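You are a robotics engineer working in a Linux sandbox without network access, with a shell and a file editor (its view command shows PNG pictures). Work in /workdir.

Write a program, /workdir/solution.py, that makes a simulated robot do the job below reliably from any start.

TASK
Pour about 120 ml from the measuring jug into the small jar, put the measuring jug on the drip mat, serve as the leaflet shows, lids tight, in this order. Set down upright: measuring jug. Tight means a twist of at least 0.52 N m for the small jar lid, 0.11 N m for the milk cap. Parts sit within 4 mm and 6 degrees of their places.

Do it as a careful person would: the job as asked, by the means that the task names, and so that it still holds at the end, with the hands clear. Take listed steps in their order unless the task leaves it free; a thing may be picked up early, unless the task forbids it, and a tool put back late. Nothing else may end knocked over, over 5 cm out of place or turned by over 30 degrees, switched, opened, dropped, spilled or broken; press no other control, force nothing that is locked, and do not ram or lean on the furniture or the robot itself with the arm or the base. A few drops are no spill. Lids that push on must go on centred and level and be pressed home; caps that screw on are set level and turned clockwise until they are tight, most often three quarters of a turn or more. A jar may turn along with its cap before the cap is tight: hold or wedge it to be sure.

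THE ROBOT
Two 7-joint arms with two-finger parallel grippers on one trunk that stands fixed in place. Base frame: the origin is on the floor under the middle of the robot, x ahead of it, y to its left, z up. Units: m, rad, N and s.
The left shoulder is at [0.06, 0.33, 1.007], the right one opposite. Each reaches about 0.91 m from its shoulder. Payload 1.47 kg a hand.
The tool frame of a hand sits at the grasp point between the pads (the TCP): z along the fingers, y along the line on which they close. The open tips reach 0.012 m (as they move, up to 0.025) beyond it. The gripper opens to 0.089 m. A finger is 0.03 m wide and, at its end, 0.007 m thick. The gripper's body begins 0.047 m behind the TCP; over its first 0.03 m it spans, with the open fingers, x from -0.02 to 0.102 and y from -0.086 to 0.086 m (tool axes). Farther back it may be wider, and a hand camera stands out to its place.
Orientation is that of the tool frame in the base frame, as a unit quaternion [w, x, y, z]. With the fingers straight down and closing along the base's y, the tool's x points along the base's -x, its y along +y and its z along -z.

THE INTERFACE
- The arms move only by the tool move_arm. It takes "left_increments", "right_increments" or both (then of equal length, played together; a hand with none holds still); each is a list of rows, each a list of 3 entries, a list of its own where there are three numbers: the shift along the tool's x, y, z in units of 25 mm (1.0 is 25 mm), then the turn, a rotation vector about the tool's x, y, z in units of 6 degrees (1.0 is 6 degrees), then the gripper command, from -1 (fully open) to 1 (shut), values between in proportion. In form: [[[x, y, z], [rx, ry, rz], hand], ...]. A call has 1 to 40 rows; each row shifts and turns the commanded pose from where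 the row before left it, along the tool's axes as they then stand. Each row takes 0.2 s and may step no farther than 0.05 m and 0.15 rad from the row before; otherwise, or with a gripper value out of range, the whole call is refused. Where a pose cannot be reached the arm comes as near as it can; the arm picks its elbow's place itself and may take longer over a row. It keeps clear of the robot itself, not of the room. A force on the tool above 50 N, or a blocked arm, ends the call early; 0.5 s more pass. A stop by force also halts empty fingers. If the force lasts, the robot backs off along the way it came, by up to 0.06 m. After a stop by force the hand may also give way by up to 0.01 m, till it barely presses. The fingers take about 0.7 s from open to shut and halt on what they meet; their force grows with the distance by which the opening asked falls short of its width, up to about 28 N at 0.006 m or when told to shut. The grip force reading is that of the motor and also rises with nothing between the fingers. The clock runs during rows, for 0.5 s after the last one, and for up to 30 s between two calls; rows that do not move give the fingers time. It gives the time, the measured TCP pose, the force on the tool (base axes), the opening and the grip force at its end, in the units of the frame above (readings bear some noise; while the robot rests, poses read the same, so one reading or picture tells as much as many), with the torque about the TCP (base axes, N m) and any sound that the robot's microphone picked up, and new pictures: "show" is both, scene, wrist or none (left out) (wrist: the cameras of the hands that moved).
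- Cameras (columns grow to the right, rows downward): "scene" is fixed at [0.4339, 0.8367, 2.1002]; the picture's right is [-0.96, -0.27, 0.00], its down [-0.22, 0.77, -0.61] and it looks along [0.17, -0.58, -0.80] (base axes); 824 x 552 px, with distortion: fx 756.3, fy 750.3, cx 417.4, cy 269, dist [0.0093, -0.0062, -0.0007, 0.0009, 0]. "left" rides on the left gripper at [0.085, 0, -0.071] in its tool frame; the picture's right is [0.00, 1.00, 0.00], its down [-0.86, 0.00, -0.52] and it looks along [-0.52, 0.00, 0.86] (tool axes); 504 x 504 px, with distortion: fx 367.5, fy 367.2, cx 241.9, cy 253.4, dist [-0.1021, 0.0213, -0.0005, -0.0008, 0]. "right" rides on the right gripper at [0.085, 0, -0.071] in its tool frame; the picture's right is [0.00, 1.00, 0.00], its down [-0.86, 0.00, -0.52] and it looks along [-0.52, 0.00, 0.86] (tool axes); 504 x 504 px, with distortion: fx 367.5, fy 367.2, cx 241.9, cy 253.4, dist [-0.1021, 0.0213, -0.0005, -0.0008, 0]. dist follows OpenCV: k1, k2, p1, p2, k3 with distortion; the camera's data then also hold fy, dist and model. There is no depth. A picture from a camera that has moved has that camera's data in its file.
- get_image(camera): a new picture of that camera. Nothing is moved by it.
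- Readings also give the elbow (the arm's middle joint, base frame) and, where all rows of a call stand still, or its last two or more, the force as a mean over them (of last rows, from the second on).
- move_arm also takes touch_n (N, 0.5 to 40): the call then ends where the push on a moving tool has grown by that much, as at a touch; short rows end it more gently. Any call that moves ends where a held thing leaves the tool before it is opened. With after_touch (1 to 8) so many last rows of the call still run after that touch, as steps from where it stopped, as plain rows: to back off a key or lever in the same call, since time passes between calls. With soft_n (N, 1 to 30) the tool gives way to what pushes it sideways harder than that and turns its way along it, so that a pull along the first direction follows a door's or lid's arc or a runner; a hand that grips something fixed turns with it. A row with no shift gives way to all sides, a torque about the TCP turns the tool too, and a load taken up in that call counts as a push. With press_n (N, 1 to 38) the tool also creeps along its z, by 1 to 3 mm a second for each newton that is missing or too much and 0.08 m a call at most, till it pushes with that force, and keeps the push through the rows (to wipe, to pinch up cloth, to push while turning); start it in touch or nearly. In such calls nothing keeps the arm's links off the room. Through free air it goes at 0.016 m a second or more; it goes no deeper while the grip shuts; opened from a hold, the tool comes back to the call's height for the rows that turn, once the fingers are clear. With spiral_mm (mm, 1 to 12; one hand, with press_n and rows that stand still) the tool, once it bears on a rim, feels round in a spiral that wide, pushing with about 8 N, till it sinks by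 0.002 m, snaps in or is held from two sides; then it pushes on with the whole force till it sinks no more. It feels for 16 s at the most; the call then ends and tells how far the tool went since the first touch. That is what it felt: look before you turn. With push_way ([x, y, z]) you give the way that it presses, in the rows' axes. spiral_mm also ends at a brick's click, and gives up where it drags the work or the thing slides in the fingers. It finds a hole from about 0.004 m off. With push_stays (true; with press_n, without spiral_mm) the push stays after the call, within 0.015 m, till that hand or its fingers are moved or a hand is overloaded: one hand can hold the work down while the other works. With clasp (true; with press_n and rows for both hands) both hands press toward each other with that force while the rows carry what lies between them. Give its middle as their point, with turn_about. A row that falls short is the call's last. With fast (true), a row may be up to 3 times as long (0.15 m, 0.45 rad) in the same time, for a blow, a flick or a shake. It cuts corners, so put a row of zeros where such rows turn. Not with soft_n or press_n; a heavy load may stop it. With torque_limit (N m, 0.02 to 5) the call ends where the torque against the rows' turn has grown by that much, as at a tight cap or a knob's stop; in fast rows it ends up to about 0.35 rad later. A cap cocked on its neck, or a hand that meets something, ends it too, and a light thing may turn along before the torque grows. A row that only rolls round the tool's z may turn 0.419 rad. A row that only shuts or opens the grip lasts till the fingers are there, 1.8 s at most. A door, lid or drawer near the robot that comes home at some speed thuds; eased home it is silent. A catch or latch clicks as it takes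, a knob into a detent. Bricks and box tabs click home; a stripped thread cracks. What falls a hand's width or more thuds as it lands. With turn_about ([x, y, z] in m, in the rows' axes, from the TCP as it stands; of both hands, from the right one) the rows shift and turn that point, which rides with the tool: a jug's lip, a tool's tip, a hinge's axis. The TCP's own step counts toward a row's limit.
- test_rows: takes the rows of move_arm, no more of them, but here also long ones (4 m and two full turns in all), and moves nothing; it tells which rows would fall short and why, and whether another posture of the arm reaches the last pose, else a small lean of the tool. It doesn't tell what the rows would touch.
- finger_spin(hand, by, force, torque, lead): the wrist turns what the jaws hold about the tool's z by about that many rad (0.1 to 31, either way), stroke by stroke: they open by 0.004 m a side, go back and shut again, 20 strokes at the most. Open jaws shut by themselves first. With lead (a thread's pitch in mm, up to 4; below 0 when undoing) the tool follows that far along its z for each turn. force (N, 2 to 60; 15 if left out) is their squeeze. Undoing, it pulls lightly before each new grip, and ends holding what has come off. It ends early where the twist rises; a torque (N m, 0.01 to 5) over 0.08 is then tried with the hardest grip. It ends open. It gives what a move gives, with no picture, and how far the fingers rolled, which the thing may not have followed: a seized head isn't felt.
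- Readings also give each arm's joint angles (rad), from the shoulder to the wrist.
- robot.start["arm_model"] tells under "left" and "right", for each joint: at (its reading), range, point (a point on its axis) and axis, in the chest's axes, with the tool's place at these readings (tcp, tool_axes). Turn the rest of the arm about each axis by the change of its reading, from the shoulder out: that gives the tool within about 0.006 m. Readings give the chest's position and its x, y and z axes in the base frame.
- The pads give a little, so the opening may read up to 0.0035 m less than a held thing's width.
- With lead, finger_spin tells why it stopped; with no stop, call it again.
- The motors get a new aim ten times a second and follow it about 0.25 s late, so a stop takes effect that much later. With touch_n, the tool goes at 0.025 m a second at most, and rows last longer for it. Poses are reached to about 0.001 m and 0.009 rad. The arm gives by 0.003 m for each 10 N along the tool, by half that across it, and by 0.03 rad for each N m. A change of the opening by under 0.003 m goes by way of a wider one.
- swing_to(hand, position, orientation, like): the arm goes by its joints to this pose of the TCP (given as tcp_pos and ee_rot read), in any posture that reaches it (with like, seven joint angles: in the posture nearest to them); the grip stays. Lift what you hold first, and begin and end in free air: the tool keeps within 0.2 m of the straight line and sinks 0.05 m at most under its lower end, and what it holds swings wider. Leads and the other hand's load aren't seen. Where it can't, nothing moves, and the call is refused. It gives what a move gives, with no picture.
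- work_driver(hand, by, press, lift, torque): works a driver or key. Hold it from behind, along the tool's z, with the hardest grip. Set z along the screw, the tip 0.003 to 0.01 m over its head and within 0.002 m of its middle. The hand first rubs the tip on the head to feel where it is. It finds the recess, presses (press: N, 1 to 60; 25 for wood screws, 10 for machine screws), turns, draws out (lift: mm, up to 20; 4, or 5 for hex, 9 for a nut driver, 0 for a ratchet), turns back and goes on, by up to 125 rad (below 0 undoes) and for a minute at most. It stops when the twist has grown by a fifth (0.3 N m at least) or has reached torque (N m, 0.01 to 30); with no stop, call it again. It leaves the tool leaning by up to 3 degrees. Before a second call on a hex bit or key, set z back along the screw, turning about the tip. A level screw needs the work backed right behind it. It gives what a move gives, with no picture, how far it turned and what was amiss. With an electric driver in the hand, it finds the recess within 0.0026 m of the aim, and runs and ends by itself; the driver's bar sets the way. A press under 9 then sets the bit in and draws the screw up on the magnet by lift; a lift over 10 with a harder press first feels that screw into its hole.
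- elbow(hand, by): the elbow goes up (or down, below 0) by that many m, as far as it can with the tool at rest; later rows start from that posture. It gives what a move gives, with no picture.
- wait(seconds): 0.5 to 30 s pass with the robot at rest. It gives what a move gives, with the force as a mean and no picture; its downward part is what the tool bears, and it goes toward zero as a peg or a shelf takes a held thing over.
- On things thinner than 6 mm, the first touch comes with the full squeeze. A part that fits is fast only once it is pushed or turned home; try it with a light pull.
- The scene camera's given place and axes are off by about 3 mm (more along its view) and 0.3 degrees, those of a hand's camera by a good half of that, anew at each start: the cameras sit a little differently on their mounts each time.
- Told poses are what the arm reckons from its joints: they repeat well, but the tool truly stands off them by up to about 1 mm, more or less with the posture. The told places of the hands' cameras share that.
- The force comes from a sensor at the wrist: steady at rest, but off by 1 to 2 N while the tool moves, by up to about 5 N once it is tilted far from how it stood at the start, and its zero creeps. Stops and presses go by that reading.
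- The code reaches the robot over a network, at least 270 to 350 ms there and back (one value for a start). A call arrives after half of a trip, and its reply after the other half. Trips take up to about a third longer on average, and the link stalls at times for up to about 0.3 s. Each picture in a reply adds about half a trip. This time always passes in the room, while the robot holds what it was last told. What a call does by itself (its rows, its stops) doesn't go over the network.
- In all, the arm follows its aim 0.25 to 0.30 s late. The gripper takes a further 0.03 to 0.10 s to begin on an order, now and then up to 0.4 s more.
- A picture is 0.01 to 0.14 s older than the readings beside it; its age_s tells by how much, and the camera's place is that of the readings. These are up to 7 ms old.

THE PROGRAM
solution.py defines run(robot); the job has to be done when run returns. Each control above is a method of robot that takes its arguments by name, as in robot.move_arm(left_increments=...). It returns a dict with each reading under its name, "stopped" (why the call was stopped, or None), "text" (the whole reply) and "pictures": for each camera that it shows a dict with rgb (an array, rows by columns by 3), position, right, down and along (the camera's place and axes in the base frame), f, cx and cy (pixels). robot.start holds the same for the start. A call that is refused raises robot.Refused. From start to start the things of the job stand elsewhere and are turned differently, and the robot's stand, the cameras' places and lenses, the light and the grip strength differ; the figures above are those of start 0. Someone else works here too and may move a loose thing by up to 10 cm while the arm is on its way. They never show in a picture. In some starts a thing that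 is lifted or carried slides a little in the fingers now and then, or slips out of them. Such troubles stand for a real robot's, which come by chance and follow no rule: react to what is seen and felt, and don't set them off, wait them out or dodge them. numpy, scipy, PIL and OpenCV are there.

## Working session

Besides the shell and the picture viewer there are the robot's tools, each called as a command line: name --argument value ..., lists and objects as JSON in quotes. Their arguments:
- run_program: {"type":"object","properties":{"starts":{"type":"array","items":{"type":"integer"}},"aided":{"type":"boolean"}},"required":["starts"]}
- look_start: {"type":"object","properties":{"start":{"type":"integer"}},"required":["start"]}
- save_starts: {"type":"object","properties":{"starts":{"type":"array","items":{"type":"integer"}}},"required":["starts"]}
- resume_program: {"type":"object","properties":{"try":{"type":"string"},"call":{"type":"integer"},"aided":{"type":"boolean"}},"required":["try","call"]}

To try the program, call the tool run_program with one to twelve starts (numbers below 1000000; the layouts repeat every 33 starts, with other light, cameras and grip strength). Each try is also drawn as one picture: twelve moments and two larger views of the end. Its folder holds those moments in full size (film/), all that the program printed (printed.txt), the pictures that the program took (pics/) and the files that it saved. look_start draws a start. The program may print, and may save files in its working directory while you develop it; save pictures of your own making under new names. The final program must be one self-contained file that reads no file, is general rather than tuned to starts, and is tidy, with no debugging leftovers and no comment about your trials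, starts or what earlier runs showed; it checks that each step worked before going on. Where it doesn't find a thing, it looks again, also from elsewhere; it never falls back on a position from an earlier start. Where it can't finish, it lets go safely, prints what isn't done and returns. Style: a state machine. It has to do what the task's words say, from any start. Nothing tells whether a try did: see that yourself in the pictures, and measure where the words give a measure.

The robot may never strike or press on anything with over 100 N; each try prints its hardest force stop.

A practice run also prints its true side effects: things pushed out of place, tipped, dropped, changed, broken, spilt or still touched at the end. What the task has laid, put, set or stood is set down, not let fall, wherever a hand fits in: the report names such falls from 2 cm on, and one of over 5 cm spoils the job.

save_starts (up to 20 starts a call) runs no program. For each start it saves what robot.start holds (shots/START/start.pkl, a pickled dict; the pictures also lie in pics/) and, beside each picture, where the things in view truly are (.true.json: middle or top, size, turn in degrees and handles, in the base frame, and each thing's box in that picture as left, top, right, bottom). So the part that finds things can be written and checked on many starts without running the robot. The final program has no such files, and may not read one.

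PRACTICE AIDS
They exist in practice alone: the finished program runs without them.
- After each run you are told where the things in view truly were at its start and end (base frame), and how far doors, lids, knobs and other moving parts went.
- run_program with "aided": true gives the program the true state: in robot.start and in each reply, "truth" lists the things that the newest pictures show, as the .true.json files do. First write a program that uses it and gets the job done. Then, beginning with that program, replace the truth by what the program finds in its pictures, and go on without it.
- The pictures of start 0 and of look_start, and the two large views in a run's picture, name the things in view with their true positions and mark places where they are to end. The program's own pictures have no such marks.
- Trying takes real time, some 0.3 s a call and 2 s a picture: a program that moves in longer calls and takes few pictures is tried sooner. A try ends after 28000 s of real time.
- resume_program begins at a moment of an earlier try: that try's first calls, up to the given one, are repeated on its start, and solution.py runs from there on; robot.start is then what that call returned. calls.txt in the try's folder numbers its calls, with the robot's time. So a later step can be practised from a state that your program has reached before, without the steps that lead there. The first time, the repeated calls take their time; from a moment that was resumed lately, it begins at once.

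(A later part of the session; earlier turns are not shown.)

```bash
cd /workdir; ls; ls runs | tail -15; wc -l src/*
```

```text
__pycache__
dev
pics
runs
shots
solution.py
src
start0
tmp
013_start72
013_start85
013_start88
014_start133
014_start135
014_start137
014_start138
014_start141
014_start146
014_start151
014_start152
014_start154
014_start159
014_start160
014_start162
(18:45) fixed: track handle +-15, low-view gain, wind (THREADS), locate agreeing, in_hand broad search, inspect state, cork: reply['heard']=='snap' at 4 N (Arm.sounds). mock fails left: 1 (no room), 3,21,24,30 (jug staging). run 013 next.
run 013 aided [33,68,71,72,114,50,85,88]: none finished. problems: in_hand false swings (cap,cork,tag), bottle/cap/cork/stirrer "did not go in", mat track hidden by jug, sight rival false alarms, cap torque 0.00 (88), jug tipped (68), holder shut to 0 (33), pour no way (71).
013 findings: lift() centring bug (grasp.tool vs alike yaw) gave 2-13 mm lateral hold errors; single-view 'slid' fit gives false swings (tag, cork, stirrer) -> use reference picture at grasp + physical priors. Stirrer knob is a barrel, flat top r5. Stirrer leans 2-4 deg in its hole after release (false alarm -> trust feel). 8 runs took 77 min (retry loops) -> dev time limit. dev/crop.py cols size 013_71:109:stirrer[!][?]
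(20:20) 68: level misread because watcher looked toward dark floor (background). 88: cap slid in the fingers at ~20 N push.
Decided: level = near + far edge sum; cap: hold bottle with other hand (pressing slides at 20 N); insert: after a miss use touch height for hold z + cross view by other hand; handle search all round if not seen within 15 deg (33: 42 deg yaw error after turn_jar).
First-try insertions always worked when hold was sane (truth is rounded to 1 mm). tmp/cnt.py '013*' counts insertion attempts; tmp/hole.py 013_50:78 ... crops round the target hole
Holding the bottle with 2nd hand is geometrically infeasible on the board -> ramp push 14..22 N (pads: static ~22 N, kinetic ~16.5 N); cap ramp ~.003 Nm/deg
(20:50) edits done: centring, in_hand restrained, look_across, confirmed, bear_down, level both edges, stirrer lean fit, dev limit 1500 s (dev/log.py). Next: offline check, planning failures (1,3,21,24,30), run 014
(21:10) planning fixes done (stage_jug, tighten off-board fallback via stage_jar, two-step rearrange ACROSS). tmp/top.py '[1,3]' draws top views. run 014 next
    16 src/00_head.py
   147 src/10_geometry.py
   144 src/20_model.py
   306 src/30_motion.py
   217 src/35_things.py
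   160 src/38_looks.py
   269 src/40_vision.py
   271 src/42_eyes.py
   560 src/45_skills.py
   493 src/50_job.py
  2583 total
```

```bash
cd /workdir; cat src/50_job.py
```

```text
# ------------------------------------------------------------------------------------------------ the job

PORTION = 120
SPOUT = np.array([-0.051, 0, 0.122])
# The spout's way while the jug tips: the tilt, how far it stays short of the jar's axis, its height over the rim.
POUR_PATH = np.array([(0, 0.045, 0.105), (30, 0.026, 0.05), (55, 0.011, 0.024), (70, 0.007, 0.016), (88, 0.006, 0.012)])
# Nothing runs out up to this tilt; later the jug gives so many ml for one more degree, at some tilts.
DRY_TILT = 42
YIELD = ((70, 74, 78, 84), (10, 7, 4.5, 3))
# The torques that the closures are given, well above those that count as tight.
LID_TORQUE, CAP_TORQUE, LEAST_CAP_TORQUE = 0.72, 0.155, 0.125
# The torque at which a closure is snug; if that comes before it has made the given angle, it is cocked.
THREADS = {LID: (0.12, 110), CAP: (0.08, 200)}
RETRIES = 6


def pouring(jar, heading, tilt):
    """The jug's pose when it is tipped toward heading over a jar that stands at a point."""
    short, height = (np.interp(tilt, POUR_PATH[:, 0], POUR_PATH[:, k]) for k in (1, 2))
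    lip = frame(jar + (JAR.height + height) * Z - short * direction(heading), heading + 180)
    return turned(lip, lip[:3, 1], -tilt) @ frame(-SPOUT)


class Job(Skills):
    """The state machine. Each state does one step, checks it, and names the next state."""

    def __init__(self, robot):
        super().__init__(robot)
        self.undone = ["pouring", "jug on the mat"] + [part.name for part in PARTS]
        self.doubts = []
        self.wound = Counter()
        self.poured, self.tilt = 0.0, 55.0

    def run(self):
        state, entries, setbacks = self.survey, Counter(), 0
        while state and entries[state] <= RETRIES:
            entries[state] += 1
            try:
                if setbacks:
                    self.recover(setbacks)
                state, setbacks = state(), 0
                self.confirmed.clear()
            except (Setback, self.robot.Refused) as setback:
                print(f"{state.__name__}: {setback}")
                setbacks += 1
                if isinstance(setback, Astray) and setback.thing not in self.doubts:
                    self.doubts.append(setback.thing)
        self.stand_down()
        print("Not done: " + ", ".join(self.undone) if self.undone else "The order is served.")

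    def done(self, step):
        self.undone = [other for other in self.undone if other != step]

    # Setbacks

    def free_hands(self):
        """Gets both hands clear; a thing that is still held stays in its hand."""
        for arm in self.arms:
            try:
                arm.check_grip()
            except Setback:
                arm.held.pose = frame(origin(arm.pose @ arm.hold) * (1, 1, 0) + COUNTER * Z)
                self.doubts.append(arm.held)
                arm.held = None
            if not arm.held and arm.opening == 0:
                arm.grip(min(arm.width + 0.02, OPEN))
        for arm in self.arms:
            arm.withdraw()

    def recover(self, setbacks):
        """Finds what is in doubt; when setbacks keep coming, looks over the whole counter again."""
        self.free_hands()
        if setbacks % 3 == 0 and not self.doubts and MAT.pose is not None:
            self.room.headroom = HEADROOM
            pictures = self.overview()
            for thing in (thing for thing in THINGS if thing.pose is not None):
                match = self.eyes.track(thing, pictures, thing.pose)
                if match.length > 100 and (match.quality < LIKELY or norm(origin(match.pose) - origin(thing.pose)) > 0.005):
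                    self.doubts.append(thing)
        while self.doubts:
            thing, before = self.doubts[0], self.doubts[0].pose
            self.confirmed.discard(thing)
            self.locate(thing)
            if thing.has_pose(before):
                self.confirmed.add(thing)
            self.doubts.pop(0)
        if self.room:
            self.room.headroom = 0.0

    def put_aside(self, arm):
        if arm.held in SOCKETS:
            self.insert(arm, HOLDER, SOCKETS[arm.held], again=True)
            return
        yaws = ALL_ROUND if arm.held in HANDLES else (0,)
        self.set_down(arm, [frame(spot, yaw) for spot in self.bare_spots(arm.held, origin(arm.pose), 8) for yaw in yaws
                            if self.has_room(arm.held, frame(spot, yaw))])

    def stand_down(self):
        """Puts down whatever is still held and takes the hands away."""
        for arm in self.arms if self.room else ():
            self.room.headroom = 0.0
            try:
                self.free_hands()
                if arm.held:
                    self.put_aside(arm)
                self.park(arm)
            except (Setback, self.robot.Refused) as setback:
                print(f"standing down: {setback}")

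    def has_room(self, thing, pose):
        """Whether a vessel's handle would be clear of other things."""
        return thing not in HANDLES or distance_to(self.room.clutter(thing), apply(pose, (0.06, 0, 0.025))) > 0.025

    # Getting ready to pour

    def survey(self):
        """Finds the board, by which the room is known, and then everything else."""
        eyes = self.eyes
        pictures = [eyes.shoot(arm) for arm in self.arms]
        if not self.room:
            board = eyes.find(BOARD, pictures + [eyes.shoot()])
            if not board:
                for arm in self.arms:
                    arm.move(shifted(arm.pose, (0.0, 0.04 * arm.model.side, 0.01)))
                raise Setback("the serving board is not in sight")
            BOARD.pose = board.pose
            self.room = eyes.room = Room(origin(BOARD.pose))
        self.room.headroom = HEADROOM
        pictures += self.overview()
        unsure = []
        for thing in (thing for thing in THINGS if thing not in (JAR, LID)):
            match = eyes.find(thing, pictures)
            if not match and thing is not COLLAR:
                pictures = pictures[:8] + self.overview(self.left.random.uniform(-60, 60))
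                match = eyes.find(thing, pictures)
                if not match:
                    raise Setback(f"the {thing.name} is not in sight")
            thing.pose, thing.base = match and match.pose, HOLDER if thing in SOCKETS else None
            if thing is MAT:
                eyes.correct_aims(pictures, FLAT)
            if thing is not COLLAR and not (match.quality > SURE and match.handle_seen and thing.upright):
                unsure.append(thing)
        for thing in sorted(unsure, key=lambda thing: thing.pose[1, 3]):
            self.locate(thing, glimpsed=True)
        self.room.headroom = 0.0
        return self.stage_jar

    def watched_pour(self, arm, spot, hold):
        """The best plan to tip the jug over a jar at a spot, with plans for the other hand to watch; or None."""
        strokes = [[pouring(spot, heading, tilt) @ inverse(hold) for tilt in POUR_PATH[:, 0]] for heading in ALL_ROUND]
        hand = np.concatenate([hand_balls([JUG_BY_HANDLE[0].width]), JUG.balls(hold)])
        for plan in arm.rate(strokes, hand, self.room.blocks(JUG, JAR, CLOSED_JAR), 0.0, self.resting(arm.other))[:5]:
            plan.views = self.view_plans(arm.other, spot + 0.055 * Z, 0.22, 20, None, plan.space(hand))
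            if plan.views:
                return plan
        return None

    def stage_jar(self):
        """Stands the jar where two hands can turn its lid and, while it is empty, the jug can be tipped over it."""
        jar = CLOSED_JAR if CLOSED_JAR.pose is not None or self.holding(CLOSED_JAR) else JAR
        filled = "jug on the mat" not in self.undone
        if self.holding(jar):
            self.put_aside(self.holding(jar))
        within = [(self.left.model.shoulder, 0.575), (self.right.model.shoulder, 0.86)]
        found = []
        for number, spot in enumerate(self.room.free_spots(0.048, origin(jar.pose), within, jar)[:14]):
            targets = [frame(spot, yaw) for yaw in ALL_ROUND if self.has_room(jar, frame(spot, yaw))]
            pour = targets and (filled or self.watched_pour(self.left, spot, inverse(JUG_BY_HANDLE[1].tool)))
            holds = pour and self.hold_plans(frame(spot, -90), -1 if filled else 1, list(map(yaw_of, targets)))
            for options, extra in (([frame(spot, holds[0].yaw)], 0), (targets, 2)) if holds else ():
                choices = self.choices(jar, GRASPS[jar], options)
                if choices:
                    found.append((holds[0].cost + choices[0].cost + extra + (0 if filled else pour.cost), options, choices))
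                    break
            found.sort(key=lambda option: option[0])
            if found and found[0][0] < 9 + 1.5 * number:
                break
        if not found:
            raise Setback("there is no room to work on the jar")
        _, targets, choices = found[0]
        self.set_down(self.pick(jar, choices), targets)
        return self.take_jug if jar is JAR else self.tighten_lid if filled else self.open_jar

    def open_jar(self):
        """One hand holds the jar by its handle; the other undoes the lid until a light pull lifts it."""
        if CLOSED_JAR.pose is None:
            return self.lay_lid_aside
        holder = self.hold_jar(1)
        if not holder:
            return self.stage_jar
        twist = self.come_to_twist(CLOSED_JAR, 1, holder)
        arm, loosened = twist.arm, 0
        for _ in range(4 + int(500 / twist.sweep)):
            rise = min(loosened, 300) / 360 * 0.004
            twist.grip(rise + 0.0095 if loosened else 0.0)
            if loosened:
                twist.turn(twist.sweep, lead=0.003)
            else:
                twist.turn(min(twist.sweep, 80), pace=4)
            if twist.resistance < 0.3:
                loosened += twist.angle
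            hold = inverse(arm.pose) @ frame(twist.centre + (rise - LID.height / 2) * Z)
            if loosened > 200 and not arm.probe(shifted(arm.pose, 0.012 * Z), step=0.002, touch_n=4)["stopped"]:
                JAR.pose, LID.pose, CLOSED_JAR.pose = CLOSED_JAR.pose, arm.pose @ hold, None
                self.lift(arm, LID, twist.grasp)
                holder.grip(JAR_BY_HANDLE[0].opening)
                holder.withdraw()
                self.sight(JAR, self.eyes.shoot(holder))
                return self.lay_lid_aside
        raise Astray(CLOSED_JAR, "its lid does not come off")

    def lay_lid_aside(self):
        arm = self.holding(LID)
        if arm:
            self.park(arm.other)
            spots = self.room.free_spots(0.05, BOARD.middle + (-0.2, 0.15, 0), [(arm.model.shoulder, 0.63)])
            self.set_down(arm, [frame(spot) for spot in spots if norm(spot - origin(JAR.pose)) > 0.15][:3])
        return self.take_jug

    @staticmethod
    def on_mat():
        return [MAT.pose @ frame(MAT_FLOOR * Z, yaw) for yaw in ALL_ROUND]

    def jug_choices(self, targets, kinds=JUG_ANYHOW):
        return cheapest(choice for options in kinds for choice in self.choices(JUG, options, targets))

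    def take_jug(self):
        """Takes the jug by its handle; if that points the wrong way, the jug is first stood elsewhere."""
        if self.holding(JUG):
            self.put_aside(self.holding(JUG))
        spot, choices = origin(JAR.pose), []
        for choice in self.jug_choices(self.on_mat(), (JUG_BY_HANDLE, JUG_ASKEW)):
            plan = len(choices) < 5 and self.watched_pour(choice.arm, spot, inverse(choice.grasp.tool))
            if plan:
                choice.cost += plan.cost
                choices.append(choice)
        if choices:
            self.pick(JUG, cheapest(choices))
            return self.pour
        return self.stage_jug

    def stage_jug(self):
        """Stands the jug where a hand that can pour gets at its handle."""
        if self.holding(JUG):
            return self.take_jug
        spots = self.room.free_spots(0.055, origin(JUG.pose), [(self.left.model.shoulder, 0.85)], JUG)[:25]
        poses = [frame(spot, yaw) for spot in spots for yaw in ALL_ROUND if self.has_room(JUG, frame(spot, yaw))]
        for options, arm in itertools.product((JUG_BY_HANDLE, JUG_ASKEW[1::3]), self.arms):
            fit = [grasp for grasp in options if self.watched_pour(arm, origin(JAR.pose), inverse(grasp.tool))]
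            targets = [plan.pose for plan in self.grasp_plans(arm, poses, fit, self.room.blocks(JUG)) if plan.cost < 4]
            choices = self.jug_choices(targets)
            if choices:
                self.set_down(self.pick(JUG, choices), targets)
                return self.take_jug
        return self.stage_jar

    # Pouring

    def pour(self):
        """Tips the jug little by little while the other hand's camera reads the level in the jar."""
        arm = self.holding(JUG)
        plan = arm and self.watched_pour(arm, origin(JAR.pose), arm.hold)
        if not plan:
            return self.take_jug
        self.park(arm.other)
        self.go(arm, [plan], "the jar")
        self.look_in_hand(arm)
        self.go(arm.other, plan.views, "watch the jar")
        arm.other.grip(OPEN)
        from_the_side = self.eyes.shoot(arm.other)
        self.sight(JAR, from_the_side)
        backdrop = self.eyes.surfaces(from_the_side) * (abs(FILLINGS - self.poured) > 10)

        def tipped(tilts):
            return [pouring(origin(JAR.pose), ALL_ROUND[plan.index], tilt) @ inverse(arm.hold) for tilt in tilts]

        def read_level(seconds, most):
            arm.call("wait", seconds=seconds)
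            clarity = self.eyes.surfaces(self.eyes.shoot(arm.other)) - backdrop
            clarity *= (FILLINGS > self.poured - 15) & (FILLINGS < most)
            if clarity.max() > 0.18:
                self.poured = FILLINGS[np.argmax(clarity)]
            elif self.poured > 30 or self.tilt > 73:
                raise Setback("the level in the jar cannot be seen")

        try:
            arm.move(*tipped([0, 30, DRY_TILT]), turn=0.07)
            self.look_in_hand(arm)
            arm.move(*tipped([DRY_TILT, 55, self.tilt]), step=0.008, turn=0.04)
            while self.poured < PORTION - 3 and self.tilt < POUR_PATH[-1, 0]:
                step = np.clip(0.8 * (PORTION - self.poured) / np.interp(self.tilt, *YIELD), 0.5, 4)
                self.tilt += step
                arm.move(*tipped([self.tilt]), turn=0.012)
                read_level(1.0 + 3.0 * (self.poured > 0), self.poured + 12 * step + 25)
                if self.poured >= PORTION - 3:
                    read_level(5.0, self.poured + 10)
        finally:
            arm.move(*tipped([tilt for tilt in POUR_PATH[::-1, 0] if tilt <= lean_of(arm.pose @ arm.hold)]), turn=0.09)
        if abs(self.poured - PORTION) < 12:
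            self.done("pouring")
        return self.put_jug_on_mat

    def jug_is_on_mat(self):
        return not self.holding(JUG) and norm(origin(JUG.pose) - origin(MAT.pose)) < 0.015

    def put_jug_on_mat(self):
        if not self.jug_is_on_mat():
            arm = self.holding(JUG) or self.pick(JUG, self.jug_choices(self.on_mat()))
            self.park(arm.other)
            self.set_down(arm, self.on_mat(), MAT)
            return self.put_jug_on_mat
        self.done("jug on the mat")
        return self.seat_jar if JAR.name in self.undone else self.inspect

    # Serving

    @staticmethod
    def in_place(part):
        base, place = PLACES[part]
        return part.pose is not None and lean_of(part.pose) < 6 and norm(
            (origin(part.pose) - origin(base.pose @ place)) * (1, 1, 0.4)) < 0.0045

    def seat(self, part):
        """Brings a part to its place and lets go of it there, unless it is there already."""
        if not self.in_place(part):
            again = bool(self.holding(part))
            arm = self.holding(part) or self.fetch(part)
            self.park(arm.other)
            self.wound[part], arm.sounds = 0, ""
            self.insert(arm, *PLACES[part], again)
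            if not self.in_place(part):
                raise Astray(part, "it does not sit in its place")

    def seat_jar(self):
        self.seat(JAR)
        return self.fit_lid

    def wind(self, lid):
        """Winds a closure down, pressing so that its vessel stays put, until it is snug; the hand keeps hold of it."""
        (base, place), (snug, least) = PLACES[lid], THREADS[lid]
        twist = self.come_to_twist(lid, -1)
        drop, stops = lid.pose[2, 3] - (base.pose @ place)[2, 3], 0
        while self.wound[lid] < 3.5 * least and not (stops and self.wound[lid] > least):
            if stops == 3:
                twist.turn(-twist.angle)
                for _ in range(int(self.wound.pop(lid) / twist.sweep) + 1):
                    twist.turn_back()
                raise Astray(lid, "it sits cocked")
            twist.grip(-min(self.wound[lid] / 360 * 0.003, drop))
            stops = stops + 1 if twist.turn(twist.sweep, press_n=12, torque_limit=snug) else 0
            self.wound[lid] += twist.angle
        twist.home = -drop
        lid.pose = shifted(lid.pose, -drop * Z)
        return twist

    def fit_lid(self):
        if CLOSED_JAR.pose is None:
            self.seat(LID)
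            twist = self.wind(LID)
            CLOSED_JAR.pose, CLOSED_JAR.base, JAR.pose, LID.pose = JAR.pose, BOARD, None, None
            twist.leave()
        return self.tighten_lid

    def tighten_lid(self):
        """One hand holds the jar by its handle while the other turns the lid until the wrist feels it tight."""
        self.locate(CLOSED_JAR, glimpsed=True)
        holder = self.hold_jar(-1)
        if not holder:
            return self.stage_jar
        twist = self.come_to_twist(CLOSED_JAR, -1, holder)
        for _ in range(2 + int(300 / twist.sweep)):
            twist.grip()
            twist.turn(twist.sweep - 8, pace=2, torque_limit=0.8 * LID_TORQUE)
            while twist.resistance < LID_TORQUE and twist.angle < twist.sweep - 3:
                twist.turn(3, pace=1.5)
            if twist.resistance >= LID_TORQUE:
                twist.leave()
                holder.grip(JAR_BY_HANDLE[0].opening)
                holder.withdraw()
                self.done(LID.name)
                return self.face_handle
        raise Astray(CLOSED_JAR, "its lid does not get tight")

    def face_handle(self):
        """Turns the jar until its handle points as in the leaflet."""
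        self.seat(CLOSED_JAR)
        for _ in range(3):
            self.locate(CLOSED_JAR, glimpsed=True)
            yaw = yaw_of(BOARD.pose @ PLACES[JAR][1])
            if abs(wrap(yaw - yaw_of(CLOSED_JAR.pose))) < 2.5:
                self.done(JAR.name)
                return self.seat_bottle
            self.turn_jar(yaw)
        raise Setback("the jar's handle does not point the right way")

    def seat_bottle(self):
        self.seat(BOTTLE)
        self.done(BOTTLE.name)
        return self.fit_cap

    def fit_cap(self):
        """Screws the cap on; a firm push keeps the bottle from turning until the wrist feels the cap tight."""
        if CAP.name not in self.undone:
            return self.seat_vial
        self.seat(CAP)
        twist = self.wind(CAP)
        arm, reached = twist.arm, 0.0
        for attempt in range(4):
            if reached < (CAP_TORQUE if attempt < 2 else LEAST_CAP_TORQUE):
                reached = max(reached, twist.bear_down(CAP_TORQUE))
        twist.leave()
        self.sight(CAP, self.eyes.shoot(arm))
        if reached < LEAST_CAP_TORQUE:
            raise Setback(f"the milk cap took only {reached:.2f} N m")
        self.done(CAP.name)
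        return self.seat_vial

    def seat_vial(self):
        self.seat(VIAL)
        self.done(VIAL.name)
        return self.fit_cork

    def fit_cork(self):
        """Sets the cork in the vial; if it is not heard to snap in, it is pressed home."""
        self.seat(CORK)
        if not any("snap" in arm.sounds or "click" in arm.sounds for arm in self.arms) and CORK.name in self.undone:
            self.press_cork()
        self.done(CORK.name)
        return self.seat_straw

    def press_cork(self):
        """Presses on the cork with the shut finger tips."""
        top = apply(CORK.pose, CORK.height * Z)
        options = list(itertools.product(ALL_ROUND, (90, 80, 70)))
        tools = np.array([shifted(backed(tool_pose(top, heading, pitch), tip_reach(0)), 0.012 * np.cos(np.radians(pitch)) * Z)
                          for heading, pitch in options])
        for arm in sorted(self.arms, key=lambda arm: norm(origin(arm.pose) - top)):
            plans = arm.rate(np.stack([shifted(tools, HOVER * Z), shifted(tools, -0.01 * Z)], 1), hand_balls([0, 0.04]),
                             self.room.blocks(CORK, VIAL), [(90 - pitch) / 5 for _, pitch in options],
                             self.resting(arm.other))
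            if plans:
                break
        self.park(arm.other)
        tool = tools[self.go(arm, plans, "the cork").index]
        arm.grip(0)
        arm.way_out = HOVER * Z
        arm.move(shifted(tool, 0.008 * Z))
        self.lower(arm, tool)
        arm.stay(8, press_n=28, push_way=(-arm.pose[2, :3]).tolist())
        arm.withdraw()
        arm.grip(0.05)
        CORK.pose = VIAL.pose @ PLACES[CORK][1]
        self.sight(CORK, self.eyes.shoot(arm))

    def seat_straw(self):
        self.seat(STRAW)
        self.done(STRAW.name)
        return self.seat_stirrer

    def seat_stirrer(self):
        self.seat(STIRRER)
        self.done(STIRRER.name)
        return self.seat_tag

    def seat_tag(self):
        self.seat(TAG)
        self.done(TAG.name)
        return self.inspect

    def inspect(self):
        """Has a last look at the mat and the board, and goes back to whatever is no longer right."""
        picture = self.look_at(JUG.middle, 0.3, 58)
        for thing in MAT, JUG:
            self.sight(thing, picture)
        if not self.jug_is_on_mat():
            self.undone.append("jug on the mat")
            return self.put_jug_on_mat
        pictures = [self.look_at(BOARD.middle + 0.04 * Z, 0.34, 52, turn) for turn in (-30, 30)]
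        self.sight(BOARD, *pictures)
        for part, state in ((CLOSED_JAR, self.face_handle), (BOTTLE, self.seat_bottle), (CAP, self.fit_cap),
                            (VIAL, self.seat_vial), (CORK, self.fit_cork), (STRAW, self.seat_straw),
                            (STIRRER, self.seat_stirrer), (TAG, self.seat_tag)):
            self.sight(part, *pictures)
            if not self.in_place(part):
                self.undone.append((JAR if part is CLOSED_JAR else part).name)
                return state
        return None


def run(robot):
    Job(robot).run()
```

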